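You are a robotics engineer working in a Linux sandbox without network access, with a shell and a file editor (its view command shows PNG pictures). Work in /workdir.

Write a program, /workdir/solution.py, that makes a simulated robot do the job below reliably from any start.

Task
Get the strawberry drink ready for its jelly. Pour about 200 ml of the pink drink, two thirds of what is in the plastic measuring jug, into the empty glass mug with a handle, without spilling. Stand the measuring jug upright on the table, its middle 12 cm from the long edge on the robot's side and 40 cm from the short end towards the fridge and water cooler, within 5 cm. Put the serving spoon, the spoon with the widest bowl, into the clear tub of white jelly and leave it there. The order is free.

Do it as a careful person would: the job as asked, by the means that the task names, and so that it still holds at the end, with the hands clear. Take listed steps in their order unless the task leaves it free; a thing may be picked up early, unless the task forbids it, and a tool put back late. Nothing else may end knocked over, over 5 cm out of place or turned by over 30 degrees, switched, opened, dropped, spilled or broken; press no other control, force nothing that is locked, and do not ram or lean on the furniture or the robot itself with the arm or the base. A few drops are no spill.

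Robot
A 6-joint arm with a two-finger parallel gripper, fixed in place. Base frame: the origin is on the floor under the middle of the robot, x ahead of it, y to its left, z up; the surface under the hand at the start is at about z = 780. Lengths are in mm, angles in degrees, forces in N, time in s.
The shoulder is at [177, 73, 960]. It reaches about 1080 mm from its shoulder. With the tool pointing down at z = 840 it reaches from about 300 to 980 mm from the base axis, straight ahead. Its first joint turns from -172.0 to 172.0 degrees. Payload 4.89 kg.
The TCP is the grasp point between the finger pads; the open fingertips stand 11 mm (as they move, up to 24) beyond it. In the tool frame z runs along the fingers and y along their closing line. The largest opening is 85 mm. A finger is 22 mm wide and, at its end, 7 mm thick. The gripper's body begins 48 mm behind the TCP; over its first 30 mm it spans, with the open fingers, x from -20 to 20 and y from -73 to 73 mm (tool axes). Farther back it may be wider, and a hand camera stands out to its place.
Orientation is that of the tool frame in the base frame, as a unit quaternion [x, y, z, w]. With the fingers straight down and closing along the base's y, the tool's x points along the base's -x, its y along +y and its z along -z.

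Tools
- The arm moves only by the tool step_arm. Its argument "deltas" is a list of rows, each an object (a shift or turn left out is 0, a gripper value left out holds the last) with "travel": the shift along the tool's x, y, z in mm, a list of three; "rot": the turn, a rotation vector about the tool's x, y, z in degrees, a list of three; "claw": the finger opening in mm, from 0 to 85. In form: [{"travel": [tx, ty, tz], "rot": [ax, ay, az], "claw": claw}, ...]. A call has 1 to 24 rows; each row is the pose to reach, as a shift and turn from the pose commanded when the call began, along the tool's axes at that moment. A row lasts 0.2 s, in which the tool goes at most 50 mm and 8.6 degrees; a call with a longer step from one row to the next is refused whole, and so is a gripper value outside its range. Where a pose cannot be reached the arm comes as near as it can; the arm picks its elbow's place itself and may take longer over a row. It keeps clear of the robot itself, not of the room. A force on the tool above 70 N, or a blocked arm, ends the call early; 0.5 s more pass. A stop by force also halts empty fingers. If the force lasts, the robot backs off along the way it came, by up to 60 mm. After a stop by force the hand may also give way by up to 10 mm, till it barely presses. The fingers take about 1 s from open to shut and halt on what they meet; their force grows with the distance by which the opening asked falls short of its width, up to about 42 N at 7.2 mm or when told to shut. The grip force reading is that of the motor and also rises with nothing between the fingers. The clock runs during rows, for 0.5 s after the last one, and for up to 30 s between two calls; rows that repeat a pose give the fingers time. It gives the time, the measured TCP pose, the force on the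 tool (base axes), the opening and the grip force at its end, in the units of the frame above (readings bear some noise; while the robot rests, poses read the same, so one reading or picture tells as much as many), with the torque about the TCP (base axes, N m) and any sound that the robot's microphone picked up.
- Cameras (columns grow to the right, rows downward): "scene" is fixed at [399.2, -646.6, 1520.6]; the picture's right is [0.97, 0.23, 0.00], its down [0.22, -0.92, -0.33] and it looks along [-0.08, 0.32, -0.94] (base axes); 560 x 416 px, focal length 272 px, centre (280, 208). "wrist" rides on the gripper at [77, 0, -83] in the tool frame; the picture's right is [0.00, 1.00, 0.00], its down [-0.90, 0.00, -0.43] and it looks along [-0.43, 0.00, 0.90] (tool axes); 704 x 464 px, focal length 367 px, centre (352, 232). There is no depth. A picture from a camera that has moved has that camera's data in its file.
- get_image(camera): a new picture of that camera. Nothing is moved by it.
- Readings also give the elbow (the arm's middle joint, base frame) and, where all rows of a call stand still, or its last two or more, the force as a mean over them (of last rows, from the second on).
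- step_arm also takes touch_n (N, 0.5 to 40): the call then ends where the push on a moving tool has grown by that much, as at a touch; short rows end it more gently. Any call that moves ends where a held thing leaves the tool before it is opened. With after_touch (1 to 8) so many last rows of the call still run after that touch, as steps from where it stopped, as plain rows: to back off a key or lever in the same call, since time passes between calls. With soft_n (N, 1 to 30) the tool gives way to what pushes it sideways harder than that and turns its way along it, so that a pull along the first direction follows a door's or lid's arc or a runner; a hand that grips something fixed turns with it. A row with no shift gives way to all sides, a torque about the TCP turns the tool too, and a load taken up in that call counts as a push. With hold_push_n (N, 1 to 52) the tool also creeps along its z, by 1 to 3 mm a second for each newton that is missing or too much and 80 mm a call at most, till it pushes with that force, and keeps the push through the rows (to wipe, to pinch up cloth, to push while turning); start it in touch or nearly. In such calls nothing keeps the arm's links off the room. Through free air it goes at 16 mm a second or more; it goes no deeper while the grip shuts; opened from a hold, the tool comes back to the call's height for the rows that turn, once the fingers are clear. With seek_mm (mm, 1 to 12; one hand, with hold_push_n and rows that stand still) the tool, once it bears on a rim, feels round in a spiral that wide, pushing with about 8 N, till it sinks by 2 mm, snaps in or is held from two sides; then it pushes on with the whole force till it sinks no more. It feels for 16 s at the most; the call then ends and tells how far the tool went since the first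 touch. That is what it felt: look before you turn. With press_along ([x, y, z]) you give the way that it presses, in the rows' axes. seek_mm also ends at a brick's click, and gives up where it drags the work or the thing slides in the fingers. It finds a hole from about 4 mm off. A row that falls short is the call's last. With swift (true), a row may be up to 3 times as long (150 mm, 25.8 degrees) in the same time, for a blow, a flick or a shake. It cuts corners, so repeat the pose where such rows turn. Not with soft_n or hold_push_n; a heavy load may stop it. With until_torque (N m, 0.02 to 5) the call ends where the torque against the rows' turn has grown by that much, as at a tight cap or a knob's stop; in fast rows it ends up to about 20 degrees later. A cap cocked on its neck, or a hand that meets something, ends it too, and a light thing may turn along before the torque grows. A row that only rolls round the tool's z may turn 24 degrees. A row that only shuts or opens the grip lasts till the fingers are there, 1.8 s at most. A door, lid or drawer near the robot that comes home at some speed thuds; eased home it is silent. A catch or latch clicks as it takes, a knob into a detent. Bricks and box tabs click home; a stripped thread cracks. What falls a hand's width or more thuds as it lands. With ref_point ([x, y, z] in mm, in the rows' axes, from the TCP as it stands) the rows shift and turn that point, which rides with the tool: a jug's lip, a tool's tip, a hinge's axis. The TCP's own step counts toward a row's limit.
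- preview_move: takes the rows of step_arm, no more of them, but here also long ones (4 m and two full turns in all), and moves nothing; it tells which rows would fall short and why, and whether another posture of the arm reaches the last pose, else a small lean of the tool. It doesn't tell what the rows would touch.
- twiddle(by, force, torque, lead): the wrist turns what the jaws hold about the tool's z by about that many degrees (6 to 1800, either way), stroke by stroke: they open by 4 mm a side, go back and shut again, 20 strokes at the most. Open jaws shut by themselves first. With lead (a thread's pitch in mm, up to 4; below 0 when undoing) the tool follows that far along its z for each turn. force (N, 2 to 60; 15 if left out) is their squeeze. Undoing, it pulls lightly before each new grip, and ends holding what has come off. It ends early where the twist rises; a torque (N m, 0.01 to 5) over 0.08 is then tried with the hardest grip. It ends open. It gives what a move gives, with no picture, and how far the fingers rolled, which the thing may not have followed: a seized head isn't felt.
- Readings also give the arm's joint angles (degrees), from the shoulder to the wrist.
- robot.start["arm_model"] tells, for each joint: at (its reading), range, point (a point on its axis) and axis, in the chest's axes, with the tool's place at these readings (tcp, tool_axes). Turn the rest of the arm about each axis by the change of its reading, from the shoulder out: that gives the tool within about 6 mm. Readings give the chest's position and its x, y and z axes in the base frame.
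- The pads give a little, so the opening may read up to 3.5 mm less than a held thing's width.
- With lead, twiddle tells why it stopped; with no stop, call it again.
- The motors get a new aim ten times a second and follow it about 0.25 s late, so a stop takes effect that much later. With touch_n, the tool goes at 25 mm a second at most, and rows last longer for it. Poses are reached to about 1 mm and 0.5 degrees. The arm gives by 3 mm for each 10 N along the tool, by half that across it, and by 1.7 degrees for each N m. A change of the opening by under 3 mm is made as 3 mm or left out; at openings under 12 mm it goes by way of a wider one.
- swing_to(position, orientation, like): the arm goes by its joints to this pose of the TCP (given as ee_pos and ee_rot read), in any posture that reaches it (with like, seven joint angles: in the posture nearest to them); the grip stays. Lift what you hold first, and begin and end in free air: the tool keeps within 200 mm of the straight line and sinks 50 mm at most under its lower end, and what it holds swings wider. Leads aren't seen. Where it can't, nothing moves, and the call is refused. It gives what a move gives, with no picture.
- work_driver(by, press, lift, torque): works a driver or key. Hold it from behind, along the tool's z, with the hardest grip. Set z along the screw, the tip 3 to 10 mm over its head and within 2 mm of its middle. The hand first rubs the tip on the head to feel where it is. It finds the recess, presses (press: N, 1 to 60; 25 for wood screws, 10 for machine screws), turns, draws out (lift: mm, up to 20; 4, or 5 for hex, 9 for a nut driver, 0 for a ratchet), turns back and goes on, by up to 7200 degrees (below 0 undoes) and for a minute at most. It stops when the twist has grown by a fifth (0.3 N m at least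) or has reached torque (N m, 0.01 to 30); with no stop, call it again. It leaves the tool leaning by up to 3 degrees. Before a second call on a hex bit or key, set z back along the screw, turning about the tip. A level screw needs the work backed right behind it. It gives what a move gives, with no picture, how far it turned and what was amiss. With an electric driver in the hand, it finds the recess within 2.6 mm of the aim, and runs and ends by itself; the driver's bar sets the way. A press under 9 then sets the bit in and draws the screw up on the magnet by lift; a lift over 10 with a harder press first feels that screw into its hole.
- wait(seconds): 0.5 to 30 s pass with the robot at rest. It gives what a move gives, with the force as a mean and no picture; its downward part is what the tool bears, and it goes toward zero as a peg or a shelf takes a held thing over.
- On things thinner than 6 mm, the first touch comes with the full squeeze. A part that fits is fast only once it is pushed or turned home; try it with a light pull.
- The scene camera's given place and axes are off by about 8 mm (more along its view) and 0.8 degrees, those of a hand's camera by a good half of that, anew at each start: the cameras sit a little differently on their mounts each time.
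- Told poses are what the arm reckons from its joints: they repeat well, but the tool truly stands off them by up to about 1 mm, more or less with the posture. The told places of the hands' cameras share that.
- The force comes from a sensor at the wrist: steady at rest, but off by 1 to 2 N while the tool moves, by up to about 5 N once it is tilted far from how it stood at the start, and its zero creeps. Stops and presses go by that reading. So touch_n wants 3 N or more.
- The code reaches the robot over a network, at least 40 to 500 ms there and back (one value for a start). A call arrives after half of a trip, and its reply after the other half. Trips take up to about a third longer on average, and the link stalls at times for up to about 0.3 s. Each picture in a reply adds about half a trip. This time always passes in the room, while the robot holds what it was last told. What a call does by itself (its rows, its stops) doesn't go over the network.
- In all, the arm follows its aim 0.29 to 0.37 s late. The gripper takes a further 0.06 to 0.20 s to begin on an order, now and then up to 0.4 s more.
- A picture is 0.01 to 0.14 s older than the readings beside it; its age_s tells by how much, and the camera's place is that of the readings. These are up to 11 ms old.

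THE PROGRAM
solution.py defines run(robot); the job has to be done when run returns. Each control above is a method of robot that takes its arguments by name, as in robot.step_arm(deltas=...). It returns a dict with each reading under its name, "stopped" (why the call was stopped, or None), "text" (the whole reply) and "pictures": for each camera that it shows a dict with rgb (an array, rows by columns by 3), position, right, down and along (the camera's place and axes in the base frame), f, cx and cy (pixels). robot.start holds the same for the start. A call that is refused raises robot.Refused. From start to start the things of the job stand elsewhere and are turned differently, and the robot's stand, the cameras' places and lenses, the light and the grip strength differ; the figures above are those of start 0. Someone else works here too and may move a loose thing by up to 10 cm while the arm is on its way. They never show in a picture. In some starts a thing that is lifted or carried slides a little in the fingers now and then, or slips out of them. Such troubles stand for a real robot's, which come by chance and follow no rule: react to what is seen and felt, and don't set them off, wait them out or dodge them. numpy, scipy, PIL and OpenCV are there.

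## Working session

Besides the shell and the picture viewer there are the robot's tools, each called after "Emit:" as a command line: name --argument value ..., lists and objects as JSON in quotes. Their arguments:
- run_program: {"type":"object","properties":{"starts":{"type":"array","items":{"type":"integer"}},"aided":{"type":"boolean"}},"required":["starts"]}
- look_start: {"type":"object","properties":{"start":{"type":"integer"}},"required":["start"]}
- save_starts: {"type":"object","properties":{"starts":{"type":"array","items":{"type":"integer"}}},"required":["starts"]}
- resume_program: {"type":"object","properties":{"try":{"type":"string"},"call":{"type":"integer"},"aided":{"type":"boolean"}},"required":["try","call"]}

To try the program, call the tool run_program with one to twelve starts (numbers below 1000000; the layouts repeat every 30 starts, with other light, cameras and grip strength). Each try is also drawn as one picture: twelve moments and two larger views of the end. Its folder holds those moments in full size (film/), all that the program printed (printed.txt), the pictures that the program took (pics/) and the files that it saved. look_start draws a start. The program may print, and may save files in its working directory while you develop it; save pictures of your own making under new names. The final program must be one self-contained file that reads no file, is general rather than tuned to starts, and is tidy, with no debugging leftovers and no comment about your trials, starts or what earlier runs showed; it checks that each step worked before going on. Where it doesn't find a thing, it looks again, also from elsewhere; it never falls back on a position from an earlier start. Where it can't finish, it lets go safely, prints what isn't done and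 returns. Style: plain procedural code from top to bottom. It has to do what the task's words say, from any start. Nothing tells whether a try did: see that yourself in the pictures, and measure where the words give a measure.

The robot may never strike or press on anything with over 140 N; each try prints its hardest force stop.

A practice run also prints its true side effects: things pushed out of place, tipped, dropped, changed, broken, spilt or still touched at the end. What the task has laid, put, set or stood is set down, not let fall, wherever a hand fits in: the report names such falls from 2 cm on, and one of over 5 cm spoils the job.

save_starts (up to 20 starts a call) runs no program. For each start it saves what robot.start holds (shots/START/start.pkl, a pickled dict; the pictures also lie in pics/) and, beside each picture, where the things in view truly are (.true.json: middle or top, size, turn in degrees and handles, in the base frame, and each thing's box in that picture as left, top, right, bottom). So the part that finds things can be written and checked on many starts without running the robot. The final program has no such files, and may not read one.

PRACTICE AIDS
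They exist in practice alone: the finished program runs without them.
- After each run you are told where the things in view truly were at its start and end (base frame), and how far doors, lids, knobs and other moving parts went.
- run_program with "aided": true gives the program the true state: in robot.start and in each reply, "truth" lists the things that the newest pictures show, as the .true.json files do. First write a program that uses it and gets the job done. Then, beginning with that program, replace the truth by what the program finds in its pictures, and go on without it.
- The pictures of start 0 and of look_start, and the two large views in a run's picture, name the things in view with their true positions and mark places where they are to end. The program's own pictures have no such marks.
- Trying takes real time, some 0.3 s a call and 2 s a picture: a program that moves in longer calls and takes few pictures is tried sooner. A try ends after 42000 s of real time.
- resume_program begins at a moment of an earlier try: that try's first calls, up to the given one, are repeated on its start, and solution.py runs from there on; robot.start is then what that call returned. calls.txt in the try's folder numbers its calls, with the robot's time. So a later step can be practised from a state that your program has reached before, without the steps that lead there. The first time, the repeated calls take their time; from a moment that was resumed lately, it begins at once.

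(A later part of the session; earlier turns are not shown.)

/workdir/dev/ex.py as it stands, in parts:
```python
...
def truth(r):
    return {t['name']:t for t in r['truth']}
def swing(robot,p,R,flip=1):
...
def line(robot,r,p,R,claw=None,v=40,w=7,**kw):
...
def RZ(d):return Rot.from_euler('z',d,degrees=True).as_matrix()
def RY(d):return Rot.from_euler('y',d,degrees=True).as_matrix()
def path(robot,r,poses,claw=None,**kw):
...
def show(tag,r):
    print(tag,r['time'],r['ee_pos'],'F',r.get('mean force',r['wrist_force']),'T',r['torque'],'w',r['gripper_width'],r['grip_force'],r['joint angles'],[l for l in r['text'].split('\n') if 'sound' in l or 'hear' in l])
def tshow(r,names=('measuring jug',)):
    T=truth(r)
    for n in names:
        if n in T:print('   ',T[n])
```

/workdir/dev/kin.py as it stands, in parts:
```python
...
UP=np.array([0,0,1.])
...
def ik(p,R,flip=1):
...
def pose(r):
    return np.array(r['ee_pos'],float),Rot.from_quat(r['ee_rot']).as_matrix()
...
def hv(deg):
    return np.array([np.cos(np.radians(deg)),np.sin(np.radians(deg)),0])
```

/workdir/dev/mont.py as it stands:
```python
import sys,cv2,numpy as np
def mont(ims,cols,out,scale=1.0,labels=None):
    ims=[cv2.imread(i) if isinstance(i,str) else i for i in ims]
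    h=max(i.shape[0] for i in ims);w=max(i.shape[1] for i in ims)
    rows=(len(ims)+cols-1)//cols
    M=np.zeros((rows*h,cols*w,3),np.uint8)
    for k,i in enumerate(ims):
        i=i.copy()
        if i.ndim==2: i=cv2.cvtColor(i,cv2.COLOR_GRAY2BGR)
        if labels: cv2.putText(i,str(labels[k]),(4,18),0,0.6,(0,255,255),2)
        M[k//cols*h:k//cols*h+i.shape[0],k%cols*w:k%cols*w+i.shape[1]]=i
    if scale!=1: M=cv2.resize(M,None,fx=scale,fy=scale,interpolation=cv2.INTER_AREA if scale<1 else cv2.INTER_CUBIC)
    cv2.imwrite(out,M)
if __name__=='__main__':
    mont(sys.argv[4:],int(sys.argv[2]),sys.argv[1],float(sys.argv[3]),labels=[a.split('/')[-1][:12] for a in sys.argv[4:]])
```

```bash
cd /workdir; cat runs/006*/printed.txt runs/007*/printed.txt
```

```text
lean0 x95 z95 t 10.6 w 22.9 40.7 F [ 0.05 -0.13 -5.21] T [-0.03 -0.5  -0.01] 1 [804.0, 951.0]
      [(2.4, -0.1, 22.9), (10.8, 0.03, 22.9), (21.0, 0.32, 22.9), (36.4, 0.71, 22.9)]
lean0 x91 z95 t 34.2 w 23.1 42.4 F [-0.03 -0.18 -5.37] T [ 0.01 -0.42 -0.02] 0 [804.0, 950.0]
      [(1.2, -0.23, 23.1), (9.2, 0.08, 23.1), (20.5, 0.25, 23.1), (36.6, 0.68, 23.1)]
lean0 x87 z95 t 59.2 w 22.9 41.6 F [-0.06 -0.21 -4.96] T [-0.01 -0.39 -0.03] 0 [803.0, 949.0]
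      [(3.8, -0.08, 22.9), (12.1, 0.06, 22.9), (26.7, 0.39, 22.9), (44.2, 0.68, 22.9)]
lean0 x99 z95 t 83.5 w 22.9 41.4 F [ 0.24 -0.05 -5.15] T [ 0.07 -0.4  -0.02] 0 [804.0, 950.0]
      [(-0.5, -0.21, 22.9), (8.7, -0.12, 22.9), (18.8, 0.17, 22.9), (34.9, 0.56, 22.9), (51.3, 1.11, 22.9)]
lean0 x95 z102 t 109.5 w 22.1 41.8 F [-0.4  -0.38 -3.62] T [-0.06 -0.16 -0.02] 11 [775.0, 951.0]
      [(4.4, -0.11, 22.1), (10.7, 0.09, 22.1), (13.3, 0.22, 22.1), (12.1, 0.02, 22.1), (12.1, 0.17, 22.1)]
lean0 x91 z102 t 134.2 w 22.1 41.5 F [ 0.61 -0.05 -3.6 ] T [-0.01 -0.12 -0.01] 11 [775.0, 951.0]
      [(3.4, 0.05, 22.1), (10.8, -0.03, 22.1), (20.4, -0.1, 22.1), (18.6, 0.15, 22.1), (21.0, 0.3, 22.1)]
lean0 x95 z110 t 160.1 w 22.1 41.9 F [ 0.03  0.18 -3.89] T [ 0.1  -0.19  0.  ] 10 [775.0, 949.0]
      [(5.1, 0.13, 22.1), (12.0, 0.11, 22.1), (21.0, -0.03, 22.1), (11.3, 0.1, 22.1), (4.6, 0.09, 22.1)]
lean6 x95 z95 t 186.1 w 22.5 41.3 F [ 0.27 -0.05 -4.88] T [ 0.02 -0.41 -0.02] 1 [804.0, 950.0]
      [(1.7, -0.03, 22.5), (10.9, 0.15, 22.5), (19.6, 0.39, 22.5), (35.7, 0.85, 22.5)]
lean-8 x95 z95 t 210.7 w 23.9 41.0 F [ 0.04 -0.56 -4.86] T [-0.06 -0.53  0.01] 0 [805.0, 951.0]
      [(-2.8, -0.45, 23.9), (6.5, -0.17, 23.9), (13.8, -0.03, 23.9), (28.4, 0.3, 23.9), (44.5, 0.77, 23.9)]
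lean0 x93 z91 t 236.6 w 24.4 41.5 F [-0.06  0.17 -5.45] T [ 0.01 -0.43 -0.01] 0 [803.0, 949.0]
      [(1.7, -0.24, 24.4), (9.6, 0.04, 24.4), (21.7, 0.15, 24.4), (35.6, 0.44, 24.4)]
lean0 x75 z137 t 260.6 w 21.6 42.1 F [-0.36 -0.11 -5.04] T [-0.02 -0.25 -0.01] 0 [803.0, 949.0]
      [(3.8, -0.06, 21.6), (11.8, 0.13, 21.6), (23.2, 0.08, 21.6), (39.9, 0.01, 21.6)]
lean0 x75 z145 t 285.7 w 21.6 42.2 F [ 0.31  0.05 -5.09] T [ 0.01 -0.42 -0.02] 0 [804.0, 950.0]
      [(3.2, 0.12, 21.6), (11.4, 0.16, 21.6), (22.6, 0.1, 21.6), (37.9, -0.11, 21.6)]
lean0 x95 z95 t 12.9 w 22.9 30.5 F [ 0.07 -0.02 -4.69] T [ 0.08 -0.45 -0.02] 0 [804.0, 950.0]
      [(2.8, -0.14, 22.9), (11.4, -0.02, 22.9), (25.5, 0.23, 22.9), (41.8, 0.58, 22.9)]
lean0 x91 z95 t 36.6 w 22.9 30.6 F [-0.03 -0.13 -5.1 ] T [ 0.04 -0.44 -0.03] 0 [804.0, 949.0]
      [(1.8, -0.33, 22.9), (11.2, -0.19, 22.9), (23.8, 0.12, 22.9), (41.4, 0.36, 22.9)]
lean0 x87 z95 t 62.5 w 22.9 30.2 F [-0.04  0.27 -4.55] T [ 0.03 -0.3  -0.02] 0 [804.0, 950.0]
      [(-0.0, -0.18, 22.9), (8.4, 0.14, 22.9), (18.8, 0.39, 22.9), (37.0, 0.5, 22.9)]
lean0 x99 z95 t 87.6 w 22.4 30.9 F [-0.16  0.22 -4.35] T [-0.03 -0.38 -0.04] 0 [804.0, 951.0]
      [(-0.2, -0.13, 22.4), (6.9, -0.0, 22.4), (19.9, 0.36, 22.4), (34.9, 0.8, 22.4), (55.0, 1.19, 22.4)]
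lean0 x95 z102 t 114.0 w 22.0 30.5 F [-0.49  0.13 -2.44] T [-0.02  0.03 -0.03] 11 [775.0, 951.0]
      [(4.6, 0.07, 22.0), (11.4, 0.0, 22.0), (10.9, 0.07, 22.0), (9.9, 0.15, 22.0), (8.9, 0.14, 22.0)]
lean0 x91 z102 t 138.6 w 22.0 31.1 F [ 0.42  0.1  -3.01] T [ 0.05 -0.05 -0.02] 11 [775.0, 950.0]
      [(7.6, -0.04, 22.0), (16.1, -0.08, 22.0), (9.0, -0.04, 22.0), (8.3, -0.02, 22.0), (9.2, 0.17, 22.0)]
lean0 x95 z110 t 163.6 w 22.0 30.8 F [ 0.13  0.4  -2.99] T [ 0.08 -0.08 -0.02] 10 [776.0, 948.0]
      [(4.2, 0.17, 22.0), (13.0, 0.04, 22.0), (10.3, -0.03, 22.0), (8.4, 0.13, 22.0), (7.4, -0.05, 22.0)]
lean6 x95 z95 t 188.8 w 22.4 30.7 F [-0.06 -0.38 -5.32] T [-0.08 -0.36  0.  ] 0 [805.0, 951.0]
      [(-1.6, -0.29, 22.4), (6.2, -0.14, 22.4), (16.1, 0.2, 22.4), (29.6, 0.57, 22.4), (47.4, 0.79, 22.4)]
lean-8 x95 z95 t 215.7 w 23.5 30.4 F [ 0.01 -0.01 -4.51] T [ 0.01 -0.37 -0.01] 1 [804.0, 951.0]
      [(0.1, -0.14, 23.5), (8.6, 0.14, 23.5), (20.1, 0.34, 23.5), (35.2, 0.72, 23.5)]
lean0 x93 z91 t 241.0 w 25.3 20.4 F [ 0.45 -0.11 -0.65] T [ 0.1  -0.02 -0.04] 2 [779.0, 930.0]
      [(42.6, 0.55, 21.1)]
lean0 x75 z137 t 263.8 w 21.6 31.0 F [ 0.16 -0.18 -4.92] T [-0.04 -0.37 -0.02] 2 [798.0, 951.0]
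      [(8.4, 0.2, 21.6), (14.2, -0.02, 21.6), (27.0, -0.17, 21.6), (37.2, -0.11, 21.6)]
STOP stopped in row 5: the held thing left the tool; the commanded pose is now the measured one
lean0 x75 z145 t 290.5 w 0.0 25.0 F [-0.06  0.39 -0.24] T [ 0.03  0.05 -0.03] 0 [780.0, 925.0]
STOP stopped in row 13: the force on the tool passed its limit at 71 N (the readings are from after the stop); the commanded pose is now the measured one
      [(6.6, -0.02, 0.0)]cat: 'runs/007*/printed.txt': No such file or directory
```

```bash
cd /workdir && sed -n '140,200p' runs/006_start1/calls.txt | paste - - - ; echo; sed -n '165,200p' runs/006_start0/calls.txt | paste - - -; f=(runs/006_start1/pics/*wrist.png);g=(runs/006_start1/pics/*scene.png); python3 dev/mont.py view/a.png 4 0.7 ${f[1]} ${f[@]:10:3} ${g[@]:9:4}
```

```text
140 215.8 s get_image	141 217.6 s step_arm	142 219.0 s step_arm
143 220.6 s step_arm	144 222.6 s step_arm	145 224.9 s step_arm
146 225.9 s step_arm	147 227.2 s step_arm	148 229.0 s step_arm
149 229.1 s get_image	150 230.4 s swing_to	151 232.2 s step_arm
152 233.8 s wait	153 235.7 s step_arm	154 238.4 s step_arm
155 241.0 s wait	156 241.1 s get_image	157 243.0 s step_arm
158 246.7 s step_arm	159 248.1 s step_arm	160 250.6 s step_arm
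161 253.3 s step_arm	162 253.4 s get_image	163 254.5 s swing_to
164 256.3 s step_arm	165 257.9 s wait	166 259.4 s step_arm
167 261.2 s step_arm	168 263.8 s wait	169 263.9 s get_image
170 265.8 s step_arm	171 267.7 s step_arm	172 269.5 s step_arm
173 271.7 s step_arm	174 274.1 s step_arm	175 275.2 s step_arm
176 278.1 s step_arm	177 279.8 s step_arm	178 279.9 s get_image
179 281.0 s swing_to	180 282.8 s step_arm	181 284.4 s wait
182 285.9 s step_arm	183 287.9 s step_arm	184 290.5 s wait
185 290.6 s get_image	186 292.4 s step_arm	187 295.9 s step_arm
188 298.2 s step_arm	189 301.0 s step_arm	190 302.6 s step_arm
191 302.7 s get_image		

165 250.3 s get_image	166 251.4 s swing_to	167 253.2 s step_arm
168 254.7 s wait	169 256.3 s step_arm	170 258.0 s step_arm
171 260.6 s wait	172 260.6 s get_image	173 262.4 s step_arm
174 263.8 s step_arm	175 265.5 s step_arm	176 267.7 s step_arm
177 270.2 s step_arm	178 271.2 s step_arm	179 273.8 s step_arm
180 275.5 s step_arm	181 275.6 s get_image	182 276.6 s swing_to
183 278.3 s step_arm	184 279.9 s wait	185 281.4 s step_arm
186 283.2 s step_arm	187 285.7 s wait	188 285.8 s get_image
189 287.6 s step_arm	190 289.1 s step_arm	191 290.9 s step_arm
192 293.0 s step_arm	193 295.6 s step_arm	194 296.5 s step_arm
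195 299.3 s step_arm	196 301.1 s step_arm	197 301.1 s get_image
```

View /workdir/view/a.png

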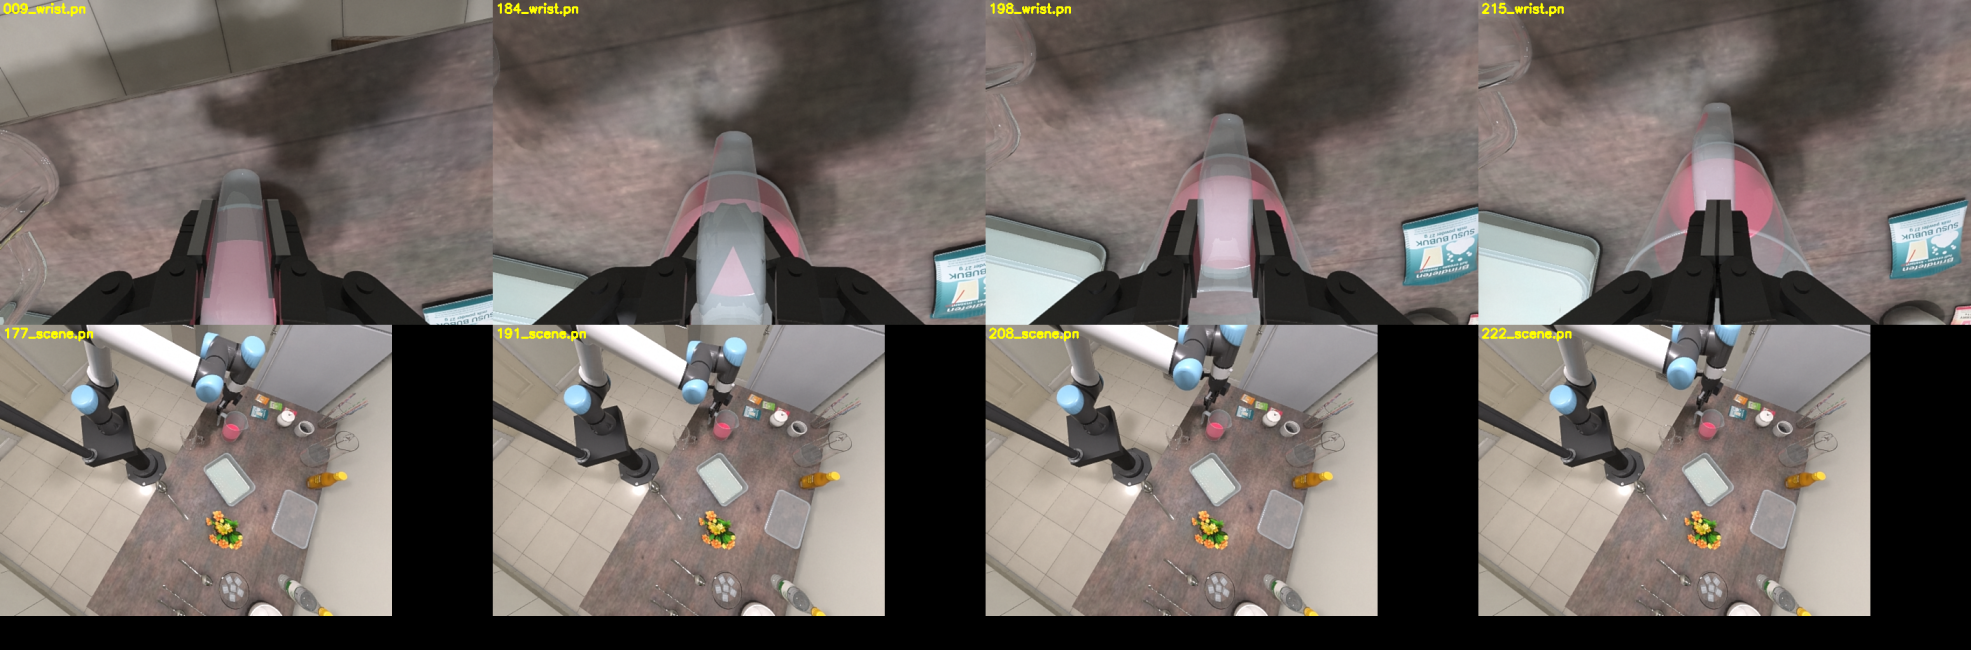

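View /workdir/runs/006_start0/film.png

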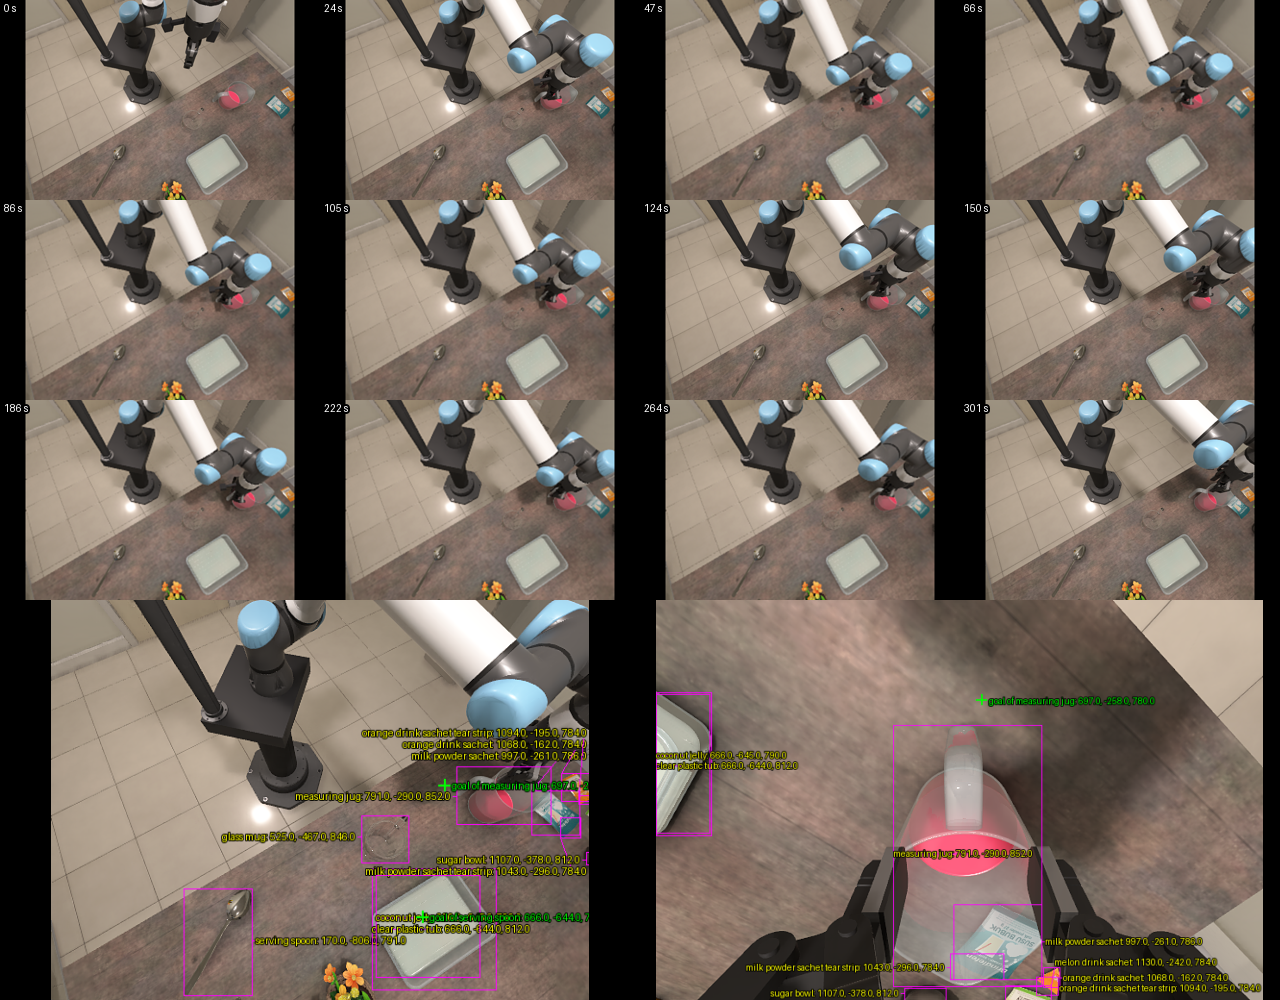

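```bash
cd /workdir && cat > solution.py <<'E'
import sys,os,pickle
sys.path.insert(0,'/workdir/dev')
from ex import *
def run(robot):
    T=truth(robot.start)
    D=np.diag([1,-1,-1.])
    G=[(f'strad lean{l} z{z}',np.array([x,0,z]),RY(l)@RZ(90)@D,68) for l,x,z in [(0,79,125),(0,79,117),(0,79,110),(-3,79,117)]]
    for name,Gp,GR,op in G:
        jy=T['measuring jug']['yaw'];j=np.array(T['measuring jug']['centre'])-16.5*hv(jy);j[2]=780
        p,R=j+RZ(jy)@Gp,RZ(jy)@GR
        if abs(ik(p,R)[5])>100:R=R@RZ(180)
        r=swing(robot,p+UP*90,R)
        if r is None:continue
        r=line(robot,r,p,R,claw=op,v=20)
        r=robot.wait(seconds=1);F0=np.array(r['mean force']);T0=np.array(r['torque'])
        r=robot.step_arm(deltas=[{'claw':0}]);print('shut',r['stopped'],r['wrist_force'],r['torque'])
        def rep(tag,r):
            T=truth(robot.get_image(camera='wrist'));t=T['measuring jug'];P,Q=pose(r)
            print(name,tag,'t',r['time'],'w',r['gripper_width'],r['grip_force'],'F',np.round(r['wrist_force']-F0,2),'T',np.round(RZ(-jy)@(r['torque']-T0),2),t['tilt'],np.round(Q.T@(t['centre']-P),1),r['stopped'])
        rep('shut',r)
        r=line(robot,r,p+UP*30,R,v=6);rep('up',r)
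        r=line(robot,r,p+UP*90,R,v=20)
        R2=RZ(jy)@RY(-45)@RZ(-jy)@R
        r=line(robot,r,p+UP*120,R2,w=4);rep('tilt45',r)
        r=line(robot,r,p+UP*90,R,w=4)
        r=line(robot,r,p+UP*30,R,v=20);rep('back',r)
        r=line(robot,r,p,R,v=6)
        r=robot.step_arm(deltas=[{'claw':op}]);print('open',r['stopped'])
        r=line(robot,r,p+UP*90,R,v=20)
        T=truth(robot.get_image(camera='scene'))
E
```

```text
(no output)
```

Emit:
run_program --starts '[1,0]' --aided true

```text
start 1: the program ran to its end; ended at 98 s after 68 calls; force stops 0; side effects: measuring jug tipped; spilled 297 ml or g; measuring jug was dropped, not set down; something was spilt; picture: runs/007_start1/film.png
truly, at the start (base frame, mm): measuring jug middle [684.0, -205.0, 852.0], turned 123.0 degrees; glass mug middle [510.0, -283.0, 846.0], turned -34.0 degrees; table front strip top [442.0, -442.0, 780.0], turned -135.0 degrees; serving spoon middle [301.0, -564.0, 791.0], turned 112.0 degrees; clear plastic tub middle [624.0, -552.0, 812.0], turned -74.0 degrees
truly, at the end (base frame, mm): measuring jug middle [313.0, 14.0, 48.0], turned 13.0 degrees; glass mug middle [510.0, -283.0, 846.0], turned -34.0 degrees; table front strip top [442.0, -442.0, 780.0], turned -135.0 degrees; serving spoon middle [301.0, -564.0, 791.0], turned 112.0 degrees; clear plastic tub middle [624.0, -552.0, 812.0], turned -74.0 degrees; milk powder sachet middle [997.0, -191.0, 786.0], turned -127.0 degrees; coconut jelly middle [623.0, -552.0, 790.0]
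shut None [0.9, -0.9, 0.7] [0.04, 0.1, -0.01]
strad lean0 z125 shut t 9.7 w 48.8 30.3 F [ 0.47 -0.78  0.51] T [ 0.04  0.   -0.01] 0 [  0.4 -62.   52. ] None
strad lean0 z125 up t 11.8 w 48.8 30.0 F [-0.33  0.12 -4.49] T [-0.02 -0.26  0.  ] 1 [ -0.7 -61.8  52.9] None
strad lean0 z125 tilt45 t 16.8 w 48.8 30.1 F [-2.13  0.52 -6.49] T [-0.16  0.03 -0.1 ] 45 [  0.1 -61.4  53.7] None
strad lean0 z125 back t 21.7 w 48.8 30.7 F [-0.43  0.32 -4.39] T [-0.01 -0.23  0.01] 1 [ -0.9 -61.1  53.6] None
open None
shut None [0.4, -0.2, 0.1] [-0.01, -0.09, 0.02]
strad lean0 z117 shut t 33.7 w 49.3 30.1 F [ 0.8  -0.45 -0.52] T [-0.03  0.01  0.01] 0 [  0.6 -61.9  44. ] None
strad lean0 z117 up t 35.8 w 48.8 29.5 F [ 0.3   0.15 -5.42] T [ 0.06 -0.33 -0.02] 2 [ -0.3 -60.7  45.4] None
strad lean0 z117 tilt45 t 40.7 w 48.8 29.6 F [-0.8   0.05 -6.82] T [-0.05 -0.18 -0.07] 46 [ -0.2 -61.1  45.6] None
strad lean0 z117 back t 45.4 w 48.8 29.8 F [ 0.9  -0.25 -5.42] T [ 0.08 -0.44 -0.01] 1 [  0.2 -60.6  44.8] None
open None
shut None [0.7, 0.6, 0.8] [0.1, 0.18, 0.05]
strad lean0 z110 shut t 57.3 w 49.3 30.2 F [0.21 0.7  0.21] T [ 0.05 -0.11  0.04] 0 [ -0.2 -61.8  37.6] None
strad lean0 z110 up t 59.2 w 49.3 30.6 F [-1.09 -0.3  -5.19] T [-0.14 -0.27 -0.01] 1 [ -0.4 -61.2  38.4] None
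strad lean0 z110 tilt45 t 64.1 w 49.3 29.8 F [-1.99  0.5  -7.09] T [-0.12 -0.07 -0.08] 45 [ -0.8 -61.3  38.6] None
strad lean0 z110 back t 69.0 w 49.3 30.3 F [-0.29  0.3  -4.89] T [-0.02 -0.26 -0.01] 0 [ -0.4 -61.3  37.7] None
open None
shut None [-0.8, 1.0, 4.0] [-0.34, -0.29, 0.0]
strad lean-3 z117 shut t 80.9 w 49.9 30.2 F [-0.94  1.01  3.74] T [0.   0.43 0.  ] 0 [  0.  -63.9  42.3] None
strad lean-3 z117 up t 82.8 w 49.5 29.3 F [-0.04  0.31 -5.16] T [ 0.09 -0.32  0.  ] 1 [  0.1 -62.9  45.1] None
STOP stopped in row 12: the held thing left the tool; the commanded pose is now the measured one
strad lean-3 z117 tilt45 t 87.7 w 5.5 1.1 F [-1.64  0.01 -1.56] T [-0.06 -0.09 -0.1 ] 104 [ -51.4 -429.8  794.2] stopped in row 12: the held thing left the tool; the commanded pose is now the measured one
strad lean-3 z117 back t 92.4 w 0.0 20.3 F [-0.14  0.11 -0.36] T [ 0.05 -0.04  0.01] 86 [171.9 282.  895.3] None
open None

start 0: the program ran to its end; ended at 95 s after 68 calls; force stops 0; side effects: none; picture: runs/007_start0/film.png
truly, at the start (base frame, mm): measuring jug middle [700.0, -307.0, 852.0], turned -163.0 degrees; glass mug middle [525.0, -467.0, 846.0], turned 59.0 degrees; table front strip top [442.0, -513.0, 780.0], turned -135.0 degrees; serving spoon middle [170.0, -806.0, 791.0], turned 74.0 degrees; clear plastic tub middle [666.0, -644.0, 812.0], turned 43.0 degrees
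truly, at the end (base frame, mm): measuring jug middle [694.0, -309.0, 852.0], turned -162.0 degrees; glass mug middle [525.0, -467.0, 846.0], turned 59.0 degrees; table front strip top [442.0, -513.0, 780.0], turned -135.0 degrees; serving spoon middle [170.0, -806.0, 791.0], turned 74.0 degrees; clear plastic tub middle [666.0, -644.0, 812.0], turned 43.0 degrees; coconut jelly middle [666.0, -645.0, 790.0]; milk powder sachet middle [997.0, -261.0, 786.0], turned -127.0 degrees
shut None [0.6, -0.2, 0.2] [0.07, -0.02, 0.01]
strad lean0 z125 shut t 8.6 w 48.7 41.6 F [ 0.81 -0.11 -0.07] T [-0.04  0.03  0.  ] 0 [-0.1 62.1 52.1] None
strad lean0 z125 up t 10.4 w 48.7 41.5 F [ 0.21 -0.11 -5.17] T [ 0.02 -0.36 -0.01] 0 [ 0.1 62.4 52.7] None
strad lean0 z125 tilt45 t 15.3 w 48.7 41.5 F [-2.19  0.69 -3.97] T [0.16 0.22 0.06] 45 [ 0.4 62.4 53.1] None
strad lean0 z125 back t 20.2 w 48.7 41.3 F [ 0.21 -0.41 -4.67] T [-0.04 -0.33  0.01] 1 [-0.6 62.1 52.2] None
open None
shut None [0.4, -0.3, 0.3] [-0.14, 0.1, -0.02]
strad lean0 z117 shut t 31.8 w 49.1 40.8 F [ 0.53 -0.21  0.03] T [ 0.15 -0.1  -0.04] 0 [-0.4 61.7 44.7] None
strad lean0 z117 up t 33.6 w 48.7 40.1 F [ 0.03 -0.31 -5.27] T [-0.01 -0.29 -0.02] 2 [-0.2 60.9 46. ] None
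strad lean0 z117 tilt45 t 38.5 w 48.7 39.7 F [-2.27  0.29 -3.97] T [0.13 0.26 0.01] 46 [-0.6 60.9 46.3] None
strad lean0 z117 back t 43.3 w 48.7 40.2 F [ 0.33 -0.01 -5.07] T [ 0.01 -0.31  0.  ] 1 [-0.2 60.9 45.6] None
open None
shut None [-0.4, -0.5, 2.8] [0.11, -0.05, 0.04]
strad lean0 z110 shut t 54.9 w 49.6 40.7 F [-0.47 -0.36  2.53] T [-0.07  0.05  0.02] 0 [-0.3 61.5 38.7] None
strad lean0 z110 up t 56.7 w 49.6 41.0 F [-0.17 -0.46 -5.07] T [-0.05 -0.34 -0.02] 1 [-0.8 60.8 39. ] None
strad lean0 z110 tilt45 t 61.5 w 49.6 40.8 F [-2.27  0.54 -4.27] T [0.14 0.14 0.02] 45 [-0.8 60.9 38.4] None
strad lean0 z110 back t 66.1 w 49.6 40.3 F [-0.07  0.24 -4.47] T [ 0.05 -0.39  0.01] 0 [-0.4 61.5 38.9] None
open None
shut None [1.0, 0.0, 2.9] [0.12, -0.05, -0.05]
strad lean-3 z117 shut t 78.1 w 50.4 40.7 F [ 1.37 -0.02  2.6 ] T [-0.13  0.02 -0.07] 0 [-1.1 63.1 41.3] None
strad lean-3 z117 up t 79.9 w 49.1 36.9 F [ 0.07 -0.22 -5.3 ] T [-0.05 -0.37 -0.04] 3 [-0.2 61.8 46.8] None
strad lean-3 z117 tilt45 t 84.7 w 49.1 36.3 F [-1.93  0.58 -4.3 ] T [0.09 0.14 0.05] 48 [-0.9 61.7 47.1] None
strad lean-3 z117 back t 89.7 w 49.1 36.8 F [ 0.37  0.38 -3.7 ] T [ 0.03 -0.41 -0.01] 3 [-0.7 61.6 47. ] None
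open None
```

```bash
cd /workdir && cat > solution.py <<'E'
import sys,os,pickle
sys.path.insert(0,'/workdir/dev')
from ex import *
def run(robot):
    T=truth(robot.start)
    D=np.diag([1,-1,-1.])
    G=[(f'strad z{z}',np.array([x,0,z]),RY(l)@RZ(90)@D,68) for l,x,z in [(0,79,122),(0,79,110),(0,79,122),(0,79,110),(0,79,122)]]
    T.update(truth(robot.get_image(camera='scene')))
    for name,Gp,GR,op in G:
      for k in range(2):
        jy=T['measuring jug']['yaw'];j=np.array(T['measuring jug']['centre'])-16.5*hv(jy);j[2]=780
        p,R=j+RZ(jy)@Gp,RZ(jy)@GR
        if abs(ik(p,R)[5])>100:R=R@RZ(180)
        r=swing(robot,p+UP*90,R)
        T0=T['measuring jug']['centre'];T.update(truth(robot.get_image(camera='wrist')))
        if np.linalg.norm(np.array(T0)-T['measuring jug']['centre'])<3:break
        print('moved',T0,T['measuring jug']['centre'])
      if 1:
        r=line(robot,r,p,R,claw=op,v=20)
        r=robot.step_arm(deltas=[{'claw':0}])
        def rep(tag,r,pic=True):
            s=''
            if pic:
                T=truth(robot.get_image(camera='wrist'));t=T['measuring jug'];P,Q=pose(r);s=t['tilt'],np.round(Q.T@(t['centre']-P),1)
            print(name,tag,'t',r['time'],'w',r['gripper_width'],r['grip_force'],s,r['stopped'])
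            return r['gripper_width']<30
        r=line(robot,r,p+UP*30,R,v=6)
        if rep('up',r):return
        r=line(robot,r,p+UP*150,R,v=20)
        if rep('high',r,0):return
        R2=RZ(jy)@RY(-45)@RZ(-jy)@R
        r=line(robot,r,p+UP*180+hv(-45)*100,R2,w=4)
        if rep('tilt45',r):return
        r=line(robot,r,p+UP*150,R,w=4)
        if rep('untilt',r,0):return
        r=line(robot,r,p+UP*30,R,v=20)
        if rep('back',r):return
        r=line(robot,r,p,R,v=6)
        r=robot.step_arm(deltas=[{'claw':op}])
        r=line(robot,r,p+UP*90,R,v=20)
E
```

```text
(no output)
```

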